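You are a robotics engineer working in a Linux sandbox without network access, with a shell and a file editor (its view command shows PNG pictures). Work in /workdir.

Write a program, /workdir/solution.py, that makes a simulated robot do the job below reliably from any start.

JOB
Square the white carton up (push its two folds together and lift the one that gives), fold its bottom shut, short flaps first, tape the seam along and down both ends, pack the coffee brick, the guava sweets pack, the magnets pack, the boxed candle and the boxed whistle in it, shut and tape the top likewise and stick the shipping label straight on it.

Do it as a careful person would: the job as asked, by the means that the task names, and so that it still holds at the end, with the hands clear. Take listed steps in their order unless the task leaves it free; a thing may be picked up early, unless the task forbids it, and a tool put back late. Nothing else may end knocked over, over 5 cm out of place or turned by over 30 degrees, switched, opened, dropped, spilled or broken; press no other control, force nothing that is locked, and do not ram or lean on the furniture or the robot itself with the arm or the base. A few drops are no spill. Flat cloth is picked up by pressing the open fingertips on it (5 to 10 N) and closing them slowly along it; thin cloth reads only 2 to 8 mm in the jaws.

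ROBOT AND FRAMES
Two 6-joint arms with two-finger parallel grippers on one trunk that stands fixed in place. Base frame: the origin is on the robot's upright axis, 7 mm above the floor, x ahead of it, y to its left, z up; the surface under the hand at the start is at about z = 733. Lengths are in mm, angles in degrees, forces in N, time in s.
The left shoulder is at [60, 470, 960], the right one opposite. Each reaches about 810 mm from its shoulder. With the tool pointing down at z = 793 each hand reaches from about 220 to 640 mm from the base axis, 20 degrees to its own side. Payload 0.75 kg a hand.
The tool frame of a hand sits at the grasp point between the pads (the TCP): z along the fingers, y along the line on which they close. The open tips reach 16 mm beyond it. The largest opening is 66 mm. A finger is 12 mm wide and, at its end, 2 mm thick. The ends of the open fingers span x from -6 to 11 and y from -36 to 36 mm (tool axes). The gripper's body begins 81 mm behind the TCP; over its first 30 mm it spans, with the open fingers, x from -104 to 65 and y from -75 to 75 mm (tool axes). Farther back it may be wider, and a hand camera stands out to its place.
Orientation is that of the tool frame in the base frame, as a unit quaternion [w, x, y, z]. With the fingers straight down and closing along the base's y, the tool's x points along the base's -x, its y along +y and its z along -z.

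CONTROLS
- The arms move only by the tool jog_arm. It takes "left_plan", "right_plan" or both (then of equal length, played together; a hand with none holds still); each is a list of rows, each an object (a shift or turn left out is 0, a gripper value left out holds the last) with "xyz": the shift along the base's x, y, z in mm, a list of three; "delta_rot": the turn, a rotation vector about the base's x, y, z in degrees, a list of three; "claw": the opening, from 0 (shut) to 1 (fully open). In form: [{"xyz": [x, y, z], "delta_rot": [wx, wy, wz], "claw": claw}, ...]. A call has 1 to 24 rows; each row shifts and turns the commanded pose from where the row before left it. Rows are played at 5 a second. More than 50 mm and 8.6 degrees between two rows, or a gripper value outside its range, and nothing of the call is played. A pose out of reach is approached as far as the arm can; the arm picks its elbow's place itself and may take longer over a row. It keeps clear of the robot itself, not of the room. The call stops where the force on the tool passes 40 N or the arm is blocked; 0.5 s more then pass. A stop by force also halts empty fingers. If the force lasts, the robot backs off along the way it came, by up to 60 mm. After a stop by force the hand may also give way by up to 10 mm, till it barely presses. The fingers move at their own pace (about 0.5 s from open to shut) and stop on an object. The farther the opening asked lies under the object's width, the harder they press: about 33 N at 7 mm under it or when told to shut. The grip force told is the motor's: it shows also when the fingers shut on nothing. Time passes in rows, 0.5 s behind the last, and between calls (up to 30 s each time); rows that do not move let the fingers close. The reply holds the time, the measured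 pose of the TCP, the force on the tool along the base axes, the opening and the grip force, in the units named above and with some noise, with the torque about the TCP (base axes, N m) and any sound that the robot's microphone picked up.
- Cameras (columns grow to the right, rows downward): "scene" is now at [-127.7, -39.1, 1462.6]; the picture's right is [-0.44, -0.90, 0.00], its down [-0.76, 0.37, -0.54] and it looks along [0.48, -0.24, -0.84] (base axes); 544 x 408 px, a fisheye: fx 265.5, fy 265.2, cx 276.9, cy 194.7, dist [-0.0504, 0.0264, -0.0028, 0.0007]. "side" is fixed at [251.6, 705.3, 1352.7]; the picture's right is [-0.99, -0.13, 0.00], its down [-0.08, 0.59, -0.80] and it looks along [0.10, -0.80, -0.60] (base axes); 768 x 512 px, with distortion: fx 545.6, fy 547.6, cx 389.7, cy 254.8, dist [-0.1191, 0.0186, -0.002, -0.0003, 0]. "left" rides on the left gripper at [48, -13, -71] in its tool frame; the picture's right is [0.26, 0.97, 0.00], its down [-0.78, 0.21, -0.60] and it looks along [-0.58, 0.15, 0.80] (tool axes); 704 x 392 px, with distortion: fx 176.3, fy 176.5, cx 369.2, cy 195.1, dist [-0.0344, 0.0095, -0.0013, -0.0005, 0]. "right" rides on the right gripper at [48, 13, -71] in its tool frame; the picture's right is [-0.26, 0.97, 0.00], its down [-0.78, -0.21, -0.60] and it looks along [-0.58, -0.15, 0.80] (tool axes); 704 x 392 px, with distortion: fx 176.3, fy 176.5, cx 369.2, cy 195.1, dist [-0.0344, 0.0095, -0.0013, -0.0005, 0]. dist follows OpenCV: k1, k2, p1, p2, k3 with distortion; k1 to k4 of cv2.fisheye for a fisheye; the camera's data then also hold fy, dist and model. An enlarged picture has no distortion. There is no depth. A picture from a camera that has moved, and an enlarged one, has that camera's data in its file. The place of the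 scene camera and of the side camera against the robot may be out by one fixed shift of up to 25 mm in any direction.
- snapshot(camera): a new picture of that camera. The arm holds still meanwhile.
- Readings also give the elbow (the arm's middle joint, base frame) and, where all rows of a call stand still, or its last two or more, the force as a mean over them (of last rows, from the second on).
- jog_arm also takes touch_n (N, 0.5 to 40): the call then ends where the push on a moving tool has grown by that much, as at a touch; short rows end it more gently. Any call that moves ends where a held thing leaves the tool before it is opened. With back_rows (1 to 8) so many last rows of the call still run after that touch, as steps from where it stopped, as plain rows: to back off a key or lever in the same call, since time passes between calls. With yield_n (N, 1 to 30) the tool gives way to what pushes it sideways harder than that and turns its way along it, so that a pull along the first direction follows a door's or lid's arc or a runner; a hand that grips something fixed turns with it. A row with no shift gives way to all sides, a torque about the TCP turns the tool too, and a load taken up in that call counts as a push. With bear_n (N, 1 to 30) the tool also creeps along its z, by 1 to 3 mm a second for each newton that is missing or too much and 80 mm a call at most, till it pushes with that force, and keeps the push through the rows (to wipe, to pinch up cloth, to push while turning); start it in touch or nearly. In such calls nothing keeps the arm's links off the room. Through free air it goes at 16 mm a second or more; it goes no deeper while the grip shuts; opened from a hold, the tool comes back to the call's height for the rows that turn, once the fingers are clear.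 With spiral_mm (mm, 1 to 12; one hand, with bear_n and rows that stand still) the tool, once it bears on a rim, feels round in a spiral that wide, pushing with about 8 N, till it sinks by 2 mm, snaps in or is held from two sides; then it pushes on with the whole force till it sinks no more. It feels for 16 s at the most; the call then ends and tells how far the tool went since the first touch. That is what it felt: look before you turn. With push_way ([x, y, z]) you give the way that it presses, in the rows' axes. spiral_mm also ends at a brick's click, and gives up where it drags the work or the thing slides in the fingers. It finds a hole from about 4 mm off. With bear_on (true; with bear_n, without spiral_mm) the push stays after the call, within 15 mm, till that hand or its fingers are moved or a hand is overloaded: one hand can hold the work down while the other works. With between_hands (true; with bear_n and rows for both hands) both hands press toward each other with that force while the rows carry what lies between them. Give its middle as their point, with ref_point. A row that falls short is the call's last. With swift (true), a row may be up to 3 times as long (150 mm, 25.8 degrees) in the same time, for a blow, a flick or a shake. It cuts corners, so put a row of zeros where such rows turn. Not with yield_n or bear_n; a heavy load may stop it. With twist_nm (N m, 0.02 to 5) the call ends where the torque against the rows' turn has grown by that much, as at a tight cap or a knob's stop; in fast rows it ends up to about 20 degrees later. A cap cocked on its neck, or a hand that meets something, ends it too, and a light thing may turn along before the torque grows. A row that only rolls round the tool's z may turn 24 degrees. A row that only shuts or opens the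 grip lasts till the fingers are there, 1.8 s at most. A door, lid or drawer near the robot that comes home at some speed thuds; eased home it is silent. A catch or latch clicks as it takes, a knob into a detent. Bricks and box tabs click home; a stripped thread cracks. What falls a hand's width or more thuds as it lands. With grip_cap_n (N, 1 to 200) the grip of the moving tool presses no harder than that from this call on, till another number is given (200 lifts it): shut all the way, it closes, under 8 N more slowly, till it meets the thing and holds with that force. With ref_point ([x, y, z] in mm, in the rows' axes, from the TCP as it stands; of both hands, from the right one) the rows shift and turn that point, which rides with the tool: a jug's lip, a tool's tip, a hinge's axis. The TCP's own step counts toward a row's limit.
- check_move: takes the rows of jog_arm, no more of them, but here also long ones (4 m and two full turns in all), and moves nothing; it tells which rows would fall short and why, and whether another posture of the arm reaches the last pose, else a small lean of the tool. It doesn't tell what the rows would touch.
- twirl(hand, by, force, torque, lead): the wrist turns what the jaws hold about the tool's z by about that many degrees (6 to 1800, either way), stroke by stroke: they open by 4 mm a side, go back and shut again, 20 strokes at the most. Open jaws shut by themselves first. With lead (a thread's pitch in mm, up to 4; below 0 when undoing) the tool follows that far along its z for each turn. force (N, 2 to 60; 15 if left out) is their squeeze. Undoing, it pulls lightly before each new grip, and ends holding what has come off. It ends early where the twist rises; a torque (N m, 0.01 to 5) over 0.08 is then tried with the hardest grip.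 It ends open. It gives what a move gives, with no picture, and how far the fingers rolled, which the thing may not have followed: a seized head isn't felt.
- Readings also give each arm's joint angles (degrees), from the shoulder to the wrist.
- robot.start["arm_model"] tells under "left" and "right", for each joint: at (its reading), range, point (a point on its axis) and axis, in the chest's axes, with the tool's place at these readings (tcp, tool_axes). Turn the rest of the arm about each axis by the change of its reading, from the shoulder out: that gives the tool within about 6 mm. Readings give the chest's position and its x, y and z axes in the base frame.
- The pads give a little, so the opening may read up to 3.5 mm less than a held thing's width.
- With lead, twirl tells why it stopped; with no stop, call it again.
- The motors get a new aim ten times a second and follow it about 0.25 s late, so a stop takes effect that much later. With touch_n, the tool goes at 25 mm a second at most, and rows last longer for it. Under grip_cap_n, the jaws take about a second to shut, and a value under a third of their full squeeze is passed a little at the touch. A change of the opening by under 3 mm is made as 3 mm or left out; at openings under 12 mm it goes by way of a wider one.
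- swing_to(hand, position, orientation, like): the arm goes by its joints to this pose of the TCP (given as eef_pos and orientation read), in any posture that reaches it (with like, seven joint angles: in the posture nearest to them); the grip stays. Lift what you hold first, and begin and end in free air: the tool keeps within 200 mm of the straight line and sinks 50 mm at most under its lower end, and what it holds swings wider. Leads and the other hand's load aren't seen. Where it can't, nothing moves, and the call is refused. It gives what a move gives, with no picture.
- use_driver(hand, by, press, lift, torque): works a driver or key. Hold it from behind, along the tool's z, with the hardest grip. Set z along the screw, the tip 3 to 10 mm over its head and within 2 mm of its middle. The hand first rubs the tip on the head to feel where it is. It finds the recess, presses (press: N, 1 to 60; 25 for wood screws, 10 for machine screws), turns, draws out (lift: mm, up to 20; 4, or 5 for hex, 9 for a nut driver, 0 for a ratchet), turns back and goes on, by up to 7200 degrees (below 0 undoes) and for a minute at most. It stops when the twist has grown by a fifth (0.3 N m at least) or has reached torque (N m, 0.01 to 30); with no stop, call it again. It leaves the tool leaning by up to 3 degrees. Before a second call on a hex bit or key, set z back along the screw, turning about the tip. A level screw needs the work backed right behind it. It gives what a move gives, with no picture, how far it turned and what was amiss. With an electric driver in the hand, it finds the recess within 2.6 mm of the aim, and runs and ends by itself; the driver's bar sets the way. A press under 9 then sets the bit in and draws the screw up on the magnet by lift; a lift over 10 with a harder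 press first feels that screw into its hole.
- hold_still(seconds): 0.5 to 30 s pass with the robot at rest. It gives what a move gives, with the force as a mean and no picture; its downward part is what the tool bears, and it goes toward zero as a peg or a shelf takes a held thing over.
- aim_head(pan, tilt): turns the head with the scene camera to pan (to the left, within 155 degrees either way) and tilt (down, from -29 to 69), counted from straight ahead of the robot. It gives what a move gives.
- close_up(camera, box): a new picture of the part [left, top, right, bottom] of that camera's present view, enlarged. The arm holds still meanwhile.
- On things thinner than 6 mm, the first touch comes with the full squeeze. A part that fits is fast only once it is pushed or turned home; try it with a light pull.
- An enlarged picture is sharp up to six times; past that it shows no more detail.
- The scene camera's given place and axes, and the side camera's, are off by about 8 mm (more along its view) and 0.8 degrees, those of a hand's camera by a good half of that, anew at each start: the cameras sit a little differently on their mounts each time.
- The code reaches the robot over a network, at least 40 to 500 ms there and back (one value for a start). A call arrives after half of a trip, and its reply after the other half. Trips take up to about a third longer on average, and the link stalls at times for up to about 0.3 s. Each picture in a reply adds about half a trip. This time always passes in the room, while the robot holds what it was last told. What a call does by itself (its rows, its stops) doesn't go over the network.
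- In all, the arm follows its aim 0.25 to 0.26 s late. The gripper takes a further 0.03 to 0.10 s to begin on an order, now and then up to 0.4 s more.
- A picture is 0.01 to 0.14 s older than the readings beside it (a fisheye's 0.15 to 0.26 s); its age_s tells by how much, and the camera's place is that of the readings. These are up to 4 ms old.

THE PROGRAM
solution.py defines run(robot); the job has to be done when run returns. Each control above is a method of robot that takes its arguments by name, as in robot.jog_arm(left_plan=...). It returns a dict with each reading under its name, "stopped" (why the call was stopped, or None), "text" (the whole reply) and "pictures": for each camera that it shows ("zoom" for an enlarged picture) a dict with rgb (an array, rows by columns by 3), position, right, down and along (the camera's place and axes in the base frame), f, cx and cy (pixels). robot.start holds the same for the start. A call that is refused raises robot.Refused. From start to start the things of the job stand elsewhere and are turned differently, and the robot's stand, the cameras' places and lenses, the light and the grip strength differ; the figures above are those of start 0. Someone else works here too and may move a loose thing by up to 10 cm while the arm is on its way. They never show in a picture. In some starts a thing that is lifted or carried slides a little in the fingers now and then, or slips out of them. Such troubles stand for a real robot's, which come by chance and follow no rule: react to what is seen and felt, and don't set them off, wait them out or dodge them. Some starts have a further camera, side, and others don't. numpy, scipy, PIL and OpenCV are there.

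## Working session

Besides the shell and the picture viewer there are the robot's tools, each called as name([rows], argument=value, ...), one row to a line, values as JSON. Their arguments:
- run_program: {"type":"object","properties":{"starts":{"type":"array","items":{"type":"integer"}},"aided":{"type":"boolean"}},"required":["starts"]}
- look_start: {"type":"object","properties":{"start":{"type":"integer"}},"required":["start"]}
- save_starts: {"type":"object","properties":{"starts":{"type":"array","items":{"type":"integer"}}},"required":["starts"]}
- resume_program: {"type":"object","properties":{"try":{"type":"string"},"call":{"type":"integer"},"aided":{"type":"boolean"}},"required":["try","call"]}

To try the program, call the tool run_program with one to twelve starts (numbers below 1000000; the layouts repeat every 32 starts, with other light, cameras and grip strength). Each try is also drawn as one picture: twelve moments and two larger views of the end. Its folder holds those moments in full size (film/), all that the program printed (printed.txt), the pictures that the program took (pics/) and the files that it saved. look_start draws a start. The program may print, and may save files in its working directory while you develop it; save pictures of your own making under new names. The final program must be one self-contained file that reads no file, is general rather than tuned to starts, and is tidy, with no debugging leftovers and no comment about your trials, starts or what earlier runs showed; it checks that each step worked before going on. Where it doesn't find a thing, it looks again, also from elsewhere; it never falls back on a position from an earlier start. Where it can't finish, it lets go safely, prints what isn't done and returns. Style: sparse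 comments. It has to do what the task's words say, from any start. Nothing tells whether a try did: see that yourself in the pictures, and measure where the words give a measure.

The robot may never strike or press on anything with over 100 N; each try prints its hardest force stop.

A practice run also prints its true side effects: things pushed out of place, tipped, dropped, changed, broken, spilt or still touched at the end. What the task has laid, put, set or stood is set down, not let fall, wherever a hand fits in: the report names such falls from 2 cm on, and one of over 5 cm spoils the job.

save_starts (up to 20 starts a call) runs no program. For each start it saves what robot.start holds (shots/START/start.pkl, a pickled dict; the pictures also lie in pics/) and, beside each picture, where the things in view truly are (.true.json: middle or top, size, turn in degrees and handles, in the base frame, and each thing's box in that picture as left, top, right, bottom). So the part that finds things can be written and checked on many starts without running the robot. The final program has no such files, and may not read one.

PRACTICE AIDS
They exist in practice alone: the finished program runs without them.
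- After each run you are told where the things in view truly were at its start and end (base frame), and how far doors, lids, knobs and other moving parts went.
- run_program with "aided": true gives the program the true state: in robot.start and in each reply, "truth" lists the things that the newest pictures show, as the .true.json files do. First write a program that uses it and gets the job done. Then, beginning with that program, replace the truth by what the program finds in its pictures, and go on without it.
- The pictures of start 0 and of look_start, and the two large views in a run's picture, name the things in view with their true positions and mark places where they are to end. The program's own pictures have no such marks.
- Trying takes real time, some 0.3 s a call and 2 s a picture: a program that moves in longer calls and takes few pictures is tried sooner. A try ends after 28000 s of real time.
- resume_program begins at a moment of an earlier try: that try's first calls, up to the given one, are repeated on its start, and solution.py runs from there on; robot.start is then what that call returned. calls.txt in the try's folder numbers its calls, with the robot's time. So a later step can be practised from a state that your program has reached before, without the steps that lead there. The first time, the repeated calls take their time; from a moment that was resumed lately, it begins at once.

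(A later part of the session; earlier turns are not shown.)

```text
truly, at the start (base frame, mm): white carton middle [368.0, -60.0, 749.0], turned -76.0 degrees; coffee brick middle [316.0, 168.0, 765.0], turned -97.0 degrees; white carton inside top [325.0, -71.0, 836.0], turned -76.0 degrees; guava sweets pack middle [392.0, 150.0, 762.0], turned -101.0 degrees; magnets pack middle [530.0, 173.0, 759.0], turned -165.0 degrees; boxed candle middle [540.0, 258.0, 766.0], turned 3.0 degrees; boxed whistle middle [653.0, 212.0, 764.0], turned -140.0 degrees; shipping label middle [601.0, -312.0, 822.0], turned -109.0 degrees; white carton front bottom flap middle [277.0, -83.0, 749.0], turned to 0.0 degrees (shut 90.0, open 0.0); white carton left bottom flap middle [272.0, -48.0, 756.0], turned to 0.0 degrees (shut 90.0, open 0.0); white carton left wall middle [360.0, -26.0, 756.0], turned to 2.0 degrees (shut 90.0, open 0.0); white carton back bottom flap middle [320.0, -247.0, 759.0], turned to 0.0 degrees (shut 90.0, open 0.0); white carton back wall middle [410.0, -224.0, 759.0], turned to 178.0 degrees (shut 90.0, open 0.0); white carton front top flap middle [459.0, -36.0, 749.0], turned to 0.0 degrees (shut 90.0, open 0.0); white carton left top flap middle [447.0, -3.0, 756.0], turned to 0.0 degrees (shut 90.0, open 0.0); white carton back top flap middle [501.0, -201.0, 759.0], turned to 0.0 degrees (shut 90.0, open 0.0)
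truly, at the end (base frame, mm): white carton middle [444.0, -54.0, 800.0], turned -73.0 degrees; coffee brick middle [376.0, -19.0, 772.0], turned 106.0 degrees; white carton inside top [361.0, -80.0, 755.0], turned -73.0 degrees; guava sweets pack middle [411.0, -124.0, 769.0], turned -73.0 degrees; magnets pack middle [378.0, -22.0, 802.0], turned 106.0 degrees; boxed candle middle [308.0, -40.0, 773.0], turned -72.0 degrees; boxed whistle middle [341.0, -132.0, 771.0], turned -65.0 degrees; shipping label middle [325.0, -96.0, 852.0], turned 17.0 degrees; red tape gun middle [496.0, -534.0, 776.0], turned 3.0 degrees; white carton right top flap middle [384.0, -159.0, 846.0], turned to 90.0 degrees (shut 90.0, open 0.0); white carton right wall middle [398.0, -199.0, 800.0], turned to 87.7 degrees (shut 90.0, open 0.0)
truly, parts that move: white carton front bottom flap turns from 90 (shut) to 0 (open) degrees: 0 at the start, -2.2 to 90.3 on the way, 90 at the end; white carton left bottom flap turns from 90 (shut) to 0 (open) degrees: 0 at the start, 0 to 94.7 on the way, 89.7 at the end; white carton left wall turns from 90 (shut) to 0 (open) degrees: 2 at the start, 2 to 97.1 on the way, 87.7 at the end; white carton back bottom flap turns from 90 (shut) to 0 (open) degrees: 0 at the start, -1 to 90.3 on the way, 90 at the end; white carton back wall turns from 90 (shut) to 0 (open) degrees: 178 at the start, 83 to 178 on the way, 92.3 at the end; white carton front top flap turns from 90 (shut) to 0 (open) degrees: 0 at the start, -2.3 to 90.3 on the way, 90.1 at the end; white carton left top flap turns from 90 (shut) to 0 (open) degrees: 0 at the start, 0 to 94.4 on the way, 89.9 at the end; white carton back top flap turns from 90 (shut) to 0 (open) degrees: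 0 at the start, -1.2 to 90.3 on the way, 90.2 at the end

start 191: the program ran to its end; ended at 1335 s after 646 calls; force stops 0; side effects: none; picture: runs/123_start191/film.png
truly, at the start (base frame, mm): white carton middle [374.0, -89.0, 751.0], turned -62.0 degrees; coffee brick middle [293.0, 126.0, 767.0], turned -81.0 degrees; white carton inside top [335.0, -109.0, 838.0], turned -62.0 degrees; guava sweets pack middle [381.0, 139.0, 764.0], turned -95.0 degrees; magnets pack middle [508.0, 183.0, 761.0], turned -61.0 degrees; boxed candle middle [478.0, 265.0, 768.0], turned 178.0 degrees; boxed whistle middle [550.0, 21.0, 766.0], turned -78.0 degrees; shipping label middle [667.0, -286.0, 825.0], turned -69.0 degrees; white carton back bottom flap middle [370.0, -283.0, 761.0], turned to 0.0 degrees (shut 90.0, open 0.0); white carton back wall middle [453.0, -239.0, 761.0], turned to 178.0 degrees (shut 90.0, open 0.0); white carton front bottom flap middle [291.0, -132.0, 751.0], turned to 0.0 degrees (shut 90.0, open 0.0); white carton left bottom flap middle [278.0, -99.0, 758.0], turned to 0.0 degrees (shut 90.0, open 0.0); white carton left wall middle [358.0, -57.0, 758.0], turned to 2.0 degrees (shut 90.0, open 0.0); white carton back top flap middle [536.0, -196.0, 761.0], turned to 0.0 degrees (shut 90.0, open 0.0); white carton front top flap middle [458.0, -45.0, 751.0], turned to 0.0 degrees (shut 90.0, open 0.0); white carton left top flap middle [438.0, -16.0, 758.0], turned to 0.0 degrees (shut 90.0, open 0.0)
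truly, at the end (base frame, mm): white carton middle [445.0, -59.0, 802.0], turned -71.0 degrees; coffee brick middle [374.0, -25.0, 775.0], turned 108.0 degrees; white carton inside top [363.0, -87.0, 757.0], turned -71.0 degrees; guava sweets pack middle [417.0, -130.0, 772.0], turned -72.0 degrees; magnets pack middle [377.0, -27.0, 805.0], turned 109.0 degrees; boxed candle middle [307.0, -46.0, 776.0], turned 109.0 degrees; boxed whistle middle [344.0, -140.0, 774.0], turned -65.0 degrees; shipping label middle [325.0, -102.0, 854.0], turned 19.0 degrees; red tape gun middle [496.0, -522.0, 778.0], turned 9.0 degrees; white carton right top flap middle [388.0, -164.0, 849.0], turned to 89.9 degrees (shut 90.0, open 0.0); white carton right wall middle [403.0, -205.0, 802.0], turned to 88.5 degrees (shut 90.0, open 0.0)
truly, parts that move: white carton back bottom flap turns from 90 (shut) to 0 (open) degrees: 0 at the start, -1.5 to 90.3 on the way, 90 at the end; white carton back wall turns from 90 (shut) to 0 (open) degrees: 178 at the start, 82.9 to 178 on the way, 91.5 at the end; white carton front bottom flap turns from 90 (shut) to 0 (open) degrees: 0 at the start, -2.2 to 90.3 on the way, 90 at the end; white carton left bottom flap turns from 90 (shut) to 0 (open) degrees: 0 at the start, 0 to 95 on the way, 89.7 at the end; white carton left wall turns from 90 (shut) to 0 (open) degrees: 2 at the start, 2 to 97.1 on the way, 88.5 at the end; white carton back top flap turns from 90 (shut) to 0 (open) degrees: 0 at the start, -0.8 to 90.3 on the way, 90.2 at the end; white carton front top flap turns from 90 (shut) to 0 (open) degrees: 0 at the start, -2.2 to 90.3 on the way, 90.2 at the end; white carton left top flap turns from 90 (shut) to 0 (open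) degrees: 0 at the start, 0 to 90.3 on the way, 89.9 at the end
```

View /workdir/runs/123_start186/film.png

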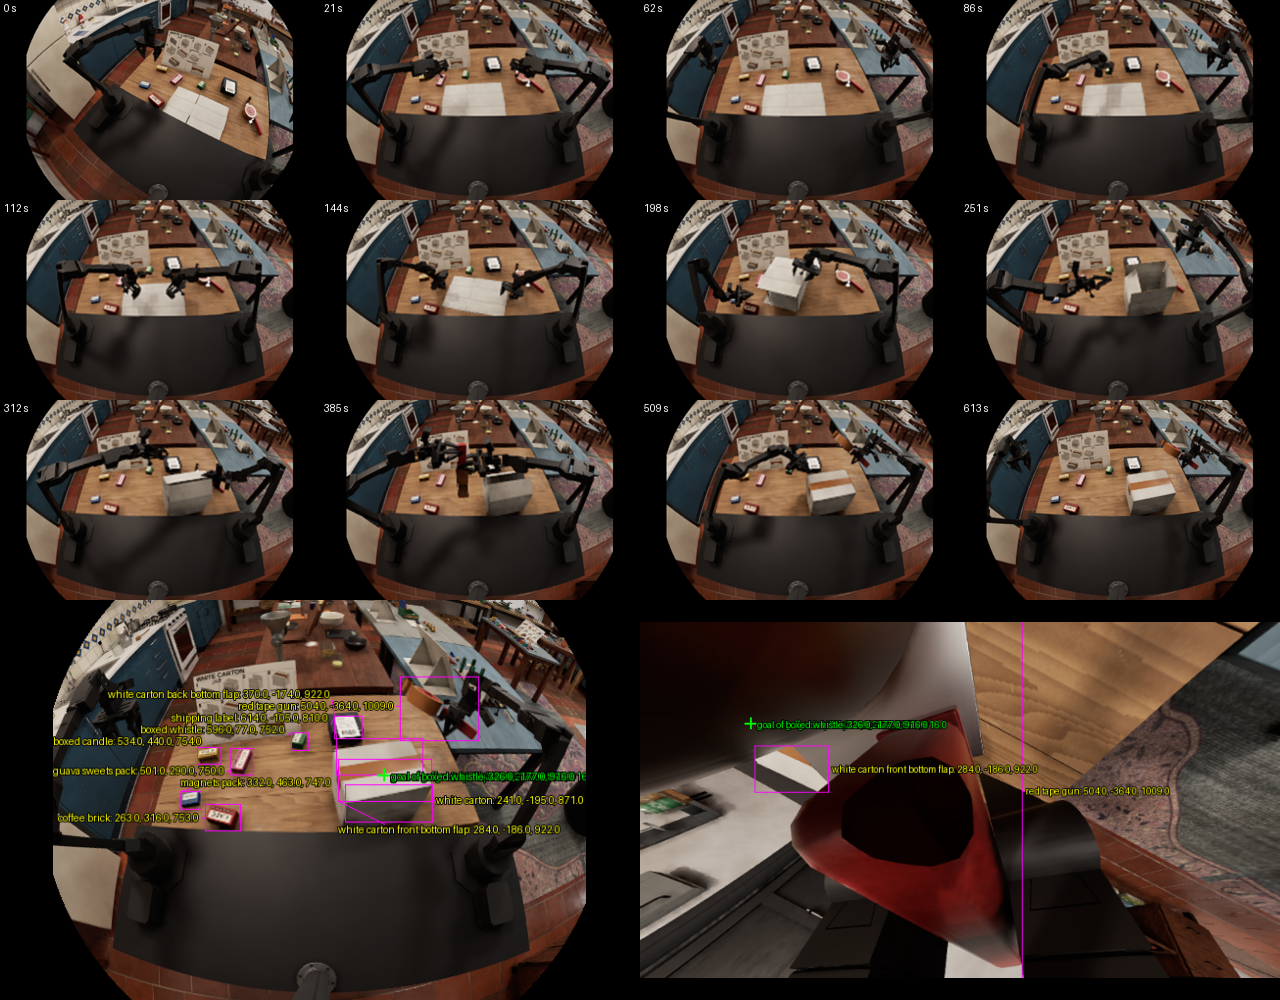

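```bash
cd /workdir && cat src/r_tape.py; tail -5 runs/123_start186/calls.txt | cut -c1-200; ls runs/123_start186
```

```text
# ---------------------------------------------------------------- taping

GUN_BOXES = [((-88, -17, 24), (128, 24, 48)), ((66, 0, 29), (176, 128, 58))]
GUN_SPHERES = np.array([(x, -17, 29, 20) for x in range(-140, -20, 22)]
                       + [(36 + 28 * cos(a), 8 + 28 * sin(a), 29, 33) for a in range(0, 360, 60)]
                       + [(141, -52, 15, 16), (141, -52, 43, 16), (110, -40, 29, 32)])
ROLLER = vec(141, -52, 29)
ROLLER_RADIUS = 12.0
DEEP_WIDTH = 19.5  # the fingers are hollow behind their pads


def handle_grip(x, z, slant=0):
    """The tool in the gun's frame (x to the roller, z up from its side plate)."""
    return pose([x, -17, z], ry(-slant) @ rx(180)) @ pose([-3.5, 0, -6.6])


TIP_GRIP, SAGGED_GRIP, DEEP_GRIP = handle_grip(-46, 17), handle_grip(-50, 16, 47), handle_grip(-65, -28)
END_GRIP = fingertip([-120, -17, 36], np.eye(3))


def gun_spheres(*grips):
    return np.vstack([Arm.held] + [np.c_[apply(inv(grip), GUN_SPHERES[:, :3]), GUN_SPHERES[:, 3]] for grip in grips])


def hold_gun(arm, *grips):
    arm.held = gun_spheres(*grips)
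    arm.load = (4, apply(inv(grips[0]), [20, -5, 25])) if grips else None


def way_to_handle(job, grip, height, asides=(0,)):
    """Joints high over a grip, and the poses from there down: ahead of the platform, as the gun needs it, and straight."""
    edge = apply(job.platform[0], job.platform[1] / 2)
    ahead = max(0, edge[0] + 135 - grip[0, 3])

    def way(lean, aside):
        stations = (1.7, ahead, height), (1.2, ahead, 60), (1, ahead, 0), (1, 0, 0), (1.2, 0, 60)
        return [shifted(grip @ pose(R=rx(lean * k)), vec(x, aside, z)) for k, x, z in stations]

    choice, q = easiest(job.body.right, way, [(12, -12, 18, -18), asides], carton_boxes(job.carton, job.upper, job.lower), 50, enough=4)
    return q, *way(*choice)


def gun_distance(job, T):
    return norm(offset(T, job.gun_home) * [1, 1, 1, 2, 2, 2]) + 10 * acos(T[2, 2])


def gun_rests(job):
    """Free places for the tape gun that are nearer to how it lay at first than it is now, the nearest first."""
    corners, boxes = np.vstack([solid.pieces[:, 0] for solid in GUN_SOLIDS]), job.room("tape gun")[1:]
    spots = [job.gun_home[:2, 3], job.gun[:2, 3], *itertools.product(range(360, 600, 70), range(-500, 100, 90))]
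    turns = [job.gun_home[:3, :3] @ rz(turn) @ rx(roll) for turn in range(0, 360, 45) for roll in (0, 30, -30, 90, -90)]
    rests = [pose([*spot, job.table + 5 - (corners @ R[2]).min()], R) for spot in spots for R in turns]
    for T in sorted(rests, key=partial(gun_distance, job)):
        centres = apply(T, GUN_SPHERES[:, :3])
        free = gaps(centres, GUN_SPHERES[:, 3], boxes).min() > 25 and job.inland(centres[6:]).min() > 10
        if (free or T is rests[0]) and gun_distance(job, T) < 0.8 * gun_distance(job, job.gun):
            yield T


def right_gun(job):
    """Takes a fallen tape gun by whichever faces of its handle a hand gets at, and lays it down in a better way."""
    body, boxes = job.body, job.room("tape gun")

    def grip(x, roll, slant, turn, lean=0):
        return pose([x, -17, 29], rx(roll + lean) @ ry(slant) @ rz(turn) @ rx(180)) @ pose([-3.5, 0, 0])

    def way(gun, *hold):
        T = gun @ grip(*hold)
        return [backed(T, 70), T, shifted(T, 170 * Z)]

    def plans():
        choices = (-60, -85), range(0, 360, 90), (0, -25, 25, -50, 50), (0, 180), (0, -15, 15)
        roll_box = job.gun @ pose(GUN_BOXES[1][0]), vec(*GUN_BOXES[1][1])
        lifts = sorted(((np.abs(hold) @ [0.05, 0, 0.1, 0, 0.2] - min(score, 6), arm, hold, q) for arm in body.arms
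                        for score, hold, q in ranked(arm, partial(way, job.gun), choices, boxes + [roll_box], 56) if score > -3), key=lambda lift: lift[0])
        for rest in gun_rests(job):
            for _, arm, hold, q in lifts[:40]:
                if any(score > -3 and q[4] * there[4] > 0 for score, _, there in ranked(arm, partial(way, rest, *hold[:4]), [], boxes, 44)):
                    yield rest, arm, hold, q
        raise Failed("no hand gets at the fallen tape gun")

    rest, arm, hold, q = next(plans())
    log("plan gun", arm.name, hold, ii(offset(job.gun_home, job.gun)), ii(offset(job.gun_home, rest)))
    job.park(body.other(arm))
    job.fly((arm, q, 56))
    before, at, over = way(job.see_gun(arm), *hold)
    body.line(arm, before, backed(at, 35), step=15)
    body.settle(arm)
    body.line(arm, at, step=6, learn=False)
    body.grip(arm, 0, grip_cap_n=200)
    if not 15 < arm.width < 40:
        raise Failed("the tape gun's handle is not in the fingers")
    T, job.gun = grip(*hold[:4]), None
    arm.held = gun_spheres(T, T @ pose(R=ry(-47 * cos(hold[1] + hold[3]))))
    body.line(arm, over, step=10, learn=False)
    before, at, over = way(rest, *hold[:4])
    job.fly((arm, [over, at, before], None))
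    with suppress(Failed):  # it may meet the table early
        body.line(arm, shifted(at, 35 * Z), step=7, learn=False)
        body.line(arm, shifted(at, 4 * Z), step=3, learn=False)
    body.play(Stroke(arm, [arm.aim] * 8, np.linspace(arm.width - 4, 46, 8)), learn=False)
    arm.held, job.gun = Arm.held, rest
    body.line(arm, before)


def ready_gun(job, within):
    left_at, now = job.gun, job.see_gun(anywhere=True)
    if left_at is not None and gun_distance(job, left_at) < 35 and job.lies_flat(now):
        job.gun_home = now @ inv(left_at) @ job.gun_home  # it belongs where someone else may have put it since
    for _ in range(5):
        if gun_distance(job, job.gun) < within:
            return
        right_gun(job)
        job.park()
        job.see_gun(*job.body.arms, anywhere=True)
        job.see_carton(anywhere=True)
    raise Failed("the tape gun does not lie where it was")


def pick_gun(job):
    body, right = job.body, job.body.right
    right.bends = (-1,)
    job.fly((right, way_to_handle(job, job.gun @ TIP_GRIP, 230)[0], 50))
    _, high, low, clear, grip, over = way_to_handle(job, job.see_gun(right) @ TIP_GRIP, 230)
    body.line(right, over)
    body.line(right, shifted(grip, 12 * Z), step=12)
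    body.settle(right)
    body.grip(right, 32)
    body.approach(right, grip, step=5)
    body.settle(right, within=6, tries=2)
    body.grip(right, 0, grip_cap_n=200)
    if not 17 < right.width < 36:
        raise Failed("the tape gun's handle is not in the fingers")
    hold_gun(right, SAGGED_GRIP, handle_grip(-48, 16, 24), TIP_GRIP)
    body.line(right, clear, low, high, step=12)


def pass_gun(job):
    """The fingertips alone let the gun twist, so the left hand holds it while the right takes it deeper."""
    body, (left, right) = job.body, job.body.arms
    gun = pose([290, min(job.carton[1, 3], -130) + 275, 1110], pointing(97, 0)) @ inv(DEEP_GRIP)
    job.fly((left, [backed(gun @ END_GRIP, 110), gun @ END_GRIP], OPENING), (right, [gun @ TIP_GRIP @ pose(R=ry(-11))], None))
    body.grip(right, 0, grip_cap_n=13)
    body.grip(right, 0, grip_cap_n=200)
    hold_gun(right, TIP_GRIP)
    body.line(right, gun @ TIP_GRIP)
    body.settle(left, right)
    gun = right.pose @ inv(job.see_held_gun(right, TIP_GRIP, (0, 20, 40)))
    body.line(left, backed(gun @ END_GRIP, 45), gun @ END_GRIP, step=15)
    body.settle(left)
    body.grip(left, 0, grip_cap_n=200)
    if not 17 < left.width < 28:
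        raise Failed("the left hand did not get the tape gun")
    hold_gun(left, END_GRIP)
    hold_gun(right)
    body.play(Stroke(left, [left.aim] * 3), Stroke(right, [right.aim] * 3, 55))


def take_gun_deep(job):
    body, (left, right) = job.body, job.body.arms
    for further in (0, 2, 4):
        gun = left.pose @ inv(job.see_held_gun(left, END_GRIP))
        way = [gun @ handle_grip(-73 - further, z) for z in (90, 10, -28)]  # past a post on the gun's side plate
        if norm(offset(right.pose, way[1])) > 60:
            job.fly((right, way, 50))
        body.line(right, *way[1:], step=8, width=42)
        body.settle(right, within=2.5, tries=2)
        body.grip(right, 28)
        body.line(right, gun @ DEEP_GRIP, step=5, learn=False)
        body.grip(right, 0, grip_cap_n=200)
        log("deep", right.width, ii(right.force))
        if 9 < right.width < 14 + further:
            break
        body.grip(right, 42)
    else:
        raise Failed("the right hand did not get the tape gun back")
    hold_gun(left)
    hold_gun(right, DEEP_GRIP)
    body.play(Stroke(left, [left.aim] * 3, OPENING), Stroke(right, [right.aim] * 3))
    body.line(left, backed(left.target, 105))


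def press_seam(job, course):
    """The open left hand comes down astride the seam, and slides the carton till the right hand can follow a course over its lid."""
    body, (left, right) = job.body, job.body.arms

    def burden(away, margin=7):
        path = right.track(through([right.target] + [shifted(job.lid, away) @ shifted(T, margin * X) for T in course]))
        return np.inf if path is None else max(right.burden(path[-1]), SAFE_BURDEN)

    def cost(away):
        room = min(distance_between(box, taping_area(job, place_of(job.carton) + away)) for box in job.fixtures())
        beyond_left = left.track(between(left.target, shifted(left.target, away + 30 * Z))) is None
        return burden(away) + max(10 - room, 0) / 20 + beyond_left + norm(away) / 400

    def at(z):
        between_edges = FLAP / 2 * (sin(job.upper[3]) - sin(job.upper[1]))
        return job.lid @ fingertip([60, between_edges * (z > 0), z], pointing(180, 58))

    job.fly((left, [at(95), at(0)], OPENING))
    job.see_carton()
    body.line(left, at(80))
    body.settle(left)
    body.line(left, at(25), step=8, learn=False)
    body.line(left, at(0), step=6, push=pushing(-12 * Z))
    job.upper = np.full(4, 89.0 + sealed(job.upper))
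    away = (job.places["work"] - place_of(job.carton)) * [1, 1, 0]
    away *= norm(away) > 25
    for _ in range(4):
        away = min((away - by * job.lid[:3, 0] for by in range(0, 90, 8)), key=cost)
        if norm(away) < 3:
            break
        start = left.pose
        body.line(left, shifted(left.target, away), step=6, push=pushing(4 * unit(away) - 12 * Z))
        job.carton, away = shifted(job.carton, (left.pose - start)[:3, 3]), 0 * away
    job.see_carton(left, by=fit_flaps)
    log("SLID", ii(place_of(job.carton) - job.places["work"]), burden(0, 0))
    if job.upper.min() < 75:
        raise Failed("a flap stands open beside the hand")
    if burden(0, margin=0) == np.inf:
        raise Failed("the tape gun does not reach along the seam")


def lay_tape(job):
    body, (left, right) = job.body, job.body.arms
    lid, grip, wall = moved_to(job.lid, job.places["work"]), DEEP_GRIP, HALF_LENGTH + BOARD / 2 + ROLLER_RADIUS

    def at(x, z, lean):
        return lid @ pose([x, 0, z], ry(lean) @ axes(Y, -X)) @ pose(-ROLLER) @ grip

    def roll(*places, push=None, step=4):
        push = push and pushing(lid[:3, :3] @ vec(push[0], 0, push[1]), apply(inv(grip), ROLLER))
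        heard = body.line(right, *[at(*place) for place in places], step=step, push=push, learn=False)
        trace_gun(job, grip)
        return heard

    def corner(head, pitch, turn, z=0):
        return job.lid @ fingertip([100, -62, z], pointing(head, pitch, turn))

    def sight():
        """Under a load the handle rocks about its length, so that turn is not made up for."""
        body.settle(right, tries=3)
        with suppress(Failed):
            seen = job.see_held_gun(right, grip)
            return pose(ROLLER, rx(1 - offset(DEEP_GRIP, seen)[3])) @ pose(-ROLLER) @ seen
        return grip

    course = [(-wall - 50, 90, -15), (-wall - 15, -55, -20), (-wall, 25, 0), (100, 12, 10), (wall + 12, 22, 40), (wall + 6, -12, 50)]
    job.fly((right, [at(*place) for place in course], None))
    press_seam(job, [inv(lid) @ at(*place) for place in course])
    lid = job.lid
    roll((-wall - 35, 40, -20), (-wall - 25, -55, -20), step=15)
    for force in (7, 9, 12):
        grip = sight()
        roll((-wall - 2, -55, -20))
        if "rip" in roll(*[(-wall + 8, -55, -20)] * 4, (-wall + 8, -22, -20), push=(force, 0)):
            break
        roll((-wall - 25, -22, -20), (-wall - 25, -55, -20), step=8)
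    else:
        raise Failed("the tape does not stick to the carton")
    on_the_way = roll((-wall + 8, -8, -20), push=(force, 0))
    on_the_way += roll((-wall - 4, 0, -20), (-wall - 2, 28, -10), (-106, 26, 5), step=6)
    grip = sight()
    roll((-106, 12, 5), step=3)
    for force in 7, 10, 13:
        roll(*[(-106, 12, 5)] * 3, push=(0, -force))
        if right.force[2] > 3:
            break
    on_the_way += roll((-35, 12, 5), push=(0, -force), step=5)
    body.line(left, shifted(left.target, lid[:3, :3] @ vec(40, 0, 50)))
    sweep = right.track(through([right.target] + [at(*place) for place in course[3:]], 40, 14))
    choice, q = easiest(left, lambda *c: [corner(*c, 30), corner(*c)], [(100, 115, 130, 145), (20, 35), (-40, 0)],
                        job.room("carton"), 0, [arm_spheres(right, q, 20) for q in sweep],
                        carton_boxes(job.carton, job.upper, job.lower))
    job.fly((left, q, 0))
    body.line(left, corner(*choice), step=6, learn=False)
    body.play(stroke(left, [corner(*choice)] * 2, push=pushing(-12 * Z)))
    on_the_way += roll((100, 12, 10), (120, 12, 20), push=(0, -force), step=7)
    lid = lid @ pose(-5 * Y)  # on this wall the gun twists toward the robot
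    roll((120, 22, 20), *course[4:], step=6)
    heard, x = "", wall
    while heard.count("rip") < 2 and "snap" not in heard and x > wall - 20:  # no harder than it takes, or the gun twists off the seam
        rips = heard.count("rip")
        heard += roll((x, -12, 50), (x, -18 - 24 * rips, 50), push=(-4, 0), step=3)
        x -= 3 if heard.count("rip") == rips else 2
    for lean, force in (50, 3), (38, 4), (28, 5), (28, 9), (18, 9):
        if "snap" not in heard:
            heard += roll((x, -42, lean), push=(-force, 0))
    roll((wall + 25, -42, 30), (wall + 25, 70, 10), step=10)
    body.line(left, corner(*choice, 40))
    if "snap" in on_the_way:
        raise Failed("the tape tore")


def return_gun(job):
    body, right = job.body, job.body.right
    if body.left.load:
        take_gun_deep(job)
    if not right.load:
        return
    grip = job.gun_home @ DEEP_GRIP
    q, high, low, clear, down, over = way_to_handle(job, shifted(grip, (job.table + TIP + 4 - grip[2, 3]) * Z), 200, (0, -12, -24))
    hold_gun(right, DEEP_GRIP, handle_grip(-65, -28, 25) if right.width < DEEP_WIDTH else SAGGED_GRIP)
    job.fly((right, q, None))
    body.line(right, low, shifted(clear, 20 * Z), step=9)
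    hold_gun(right)
    job.gun, right.bends = shifted(job.gun_home, (down - grip)[1, 3] * Y), Arm.bends
    with suppress(Failed):  # it may meet the table early
        body.line(right, clear, down, step=4, learn=False)
    body.play(Stroke(right, [right.aim] * 16, np.repeat([13, 16, 19, 22, 25, 28, 36, 44], 2)), learn=False)
    body.line(right, over, high)
    job.see_gun(anywhere=True)


def face_ends(job):
    def facing(arm, roll, aside):
        return [job.lid @ pose(HALF_LENGTH * arm.side * X, rz(aside)) @ pose([108 * arm.side, 0, 80], pointing(90 + 90 * arm.side, 50, roll))]

    choices = (0, 90, 180, -90), (0, 25, -25)
    job.fly(*[(a, easiest(a, partial(facing, a), choices, job.room(), OPENING)[1], OPENING) for a in job.body.arms])


def seam_is_taped(job):
    """Even where it glares, tape is browner than the board beside it."""
    job.see_carton()
    pictures = [job.look(camera, "tape", apply(job.lid, box_corners([290, 130, 120]))) for camera in CAMERAS]
    stretches = [((x, 0, 1), (x + 14, 0, 1)) for x in np.linspace(-114, 100, 12)]
    stretches += [((x, 0, z), (x, 0, z - 18)) for x in (-HALF_LENGTH - 4, HALF_LENGTH + 4) for z in (-12, -32)]

    def contrast(picture, stretch):
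        points = apply(job.lid, np.linspace(*stretch, 6)[:, None] + np.outer([-10, 10, -44, 44], rz(-job.skew) @ Y))
        red, _, blue = np.float32(picture.sample(points)).T
        brown = np.median((red - blue) / (red + blue + 20), 1)
        return (brown[:2].mean() - brown[2:].mean()) * (picture.hidden(points + 8 * Z).mean() < 0.3)

    trace_tape(job, pictures, [[contrast(picture, stretch) for stretch in stretches] for picture in pictures])
    covered = [max(contrast(picture, stretch) for picture in pictures) > 0.15 for stretch in stretches]
    if all(covered[:-4]):
        job.upper = np.full(4, 90.0)
    return all(covered)
381 608.2 s close_up
382 608.6 s close_up
383 609.2 s close_up
384 611.0 s jog_arm
385 612.6 s hold_still
calls.txt
film
film.png
pics
printed.txt
solution.py
```

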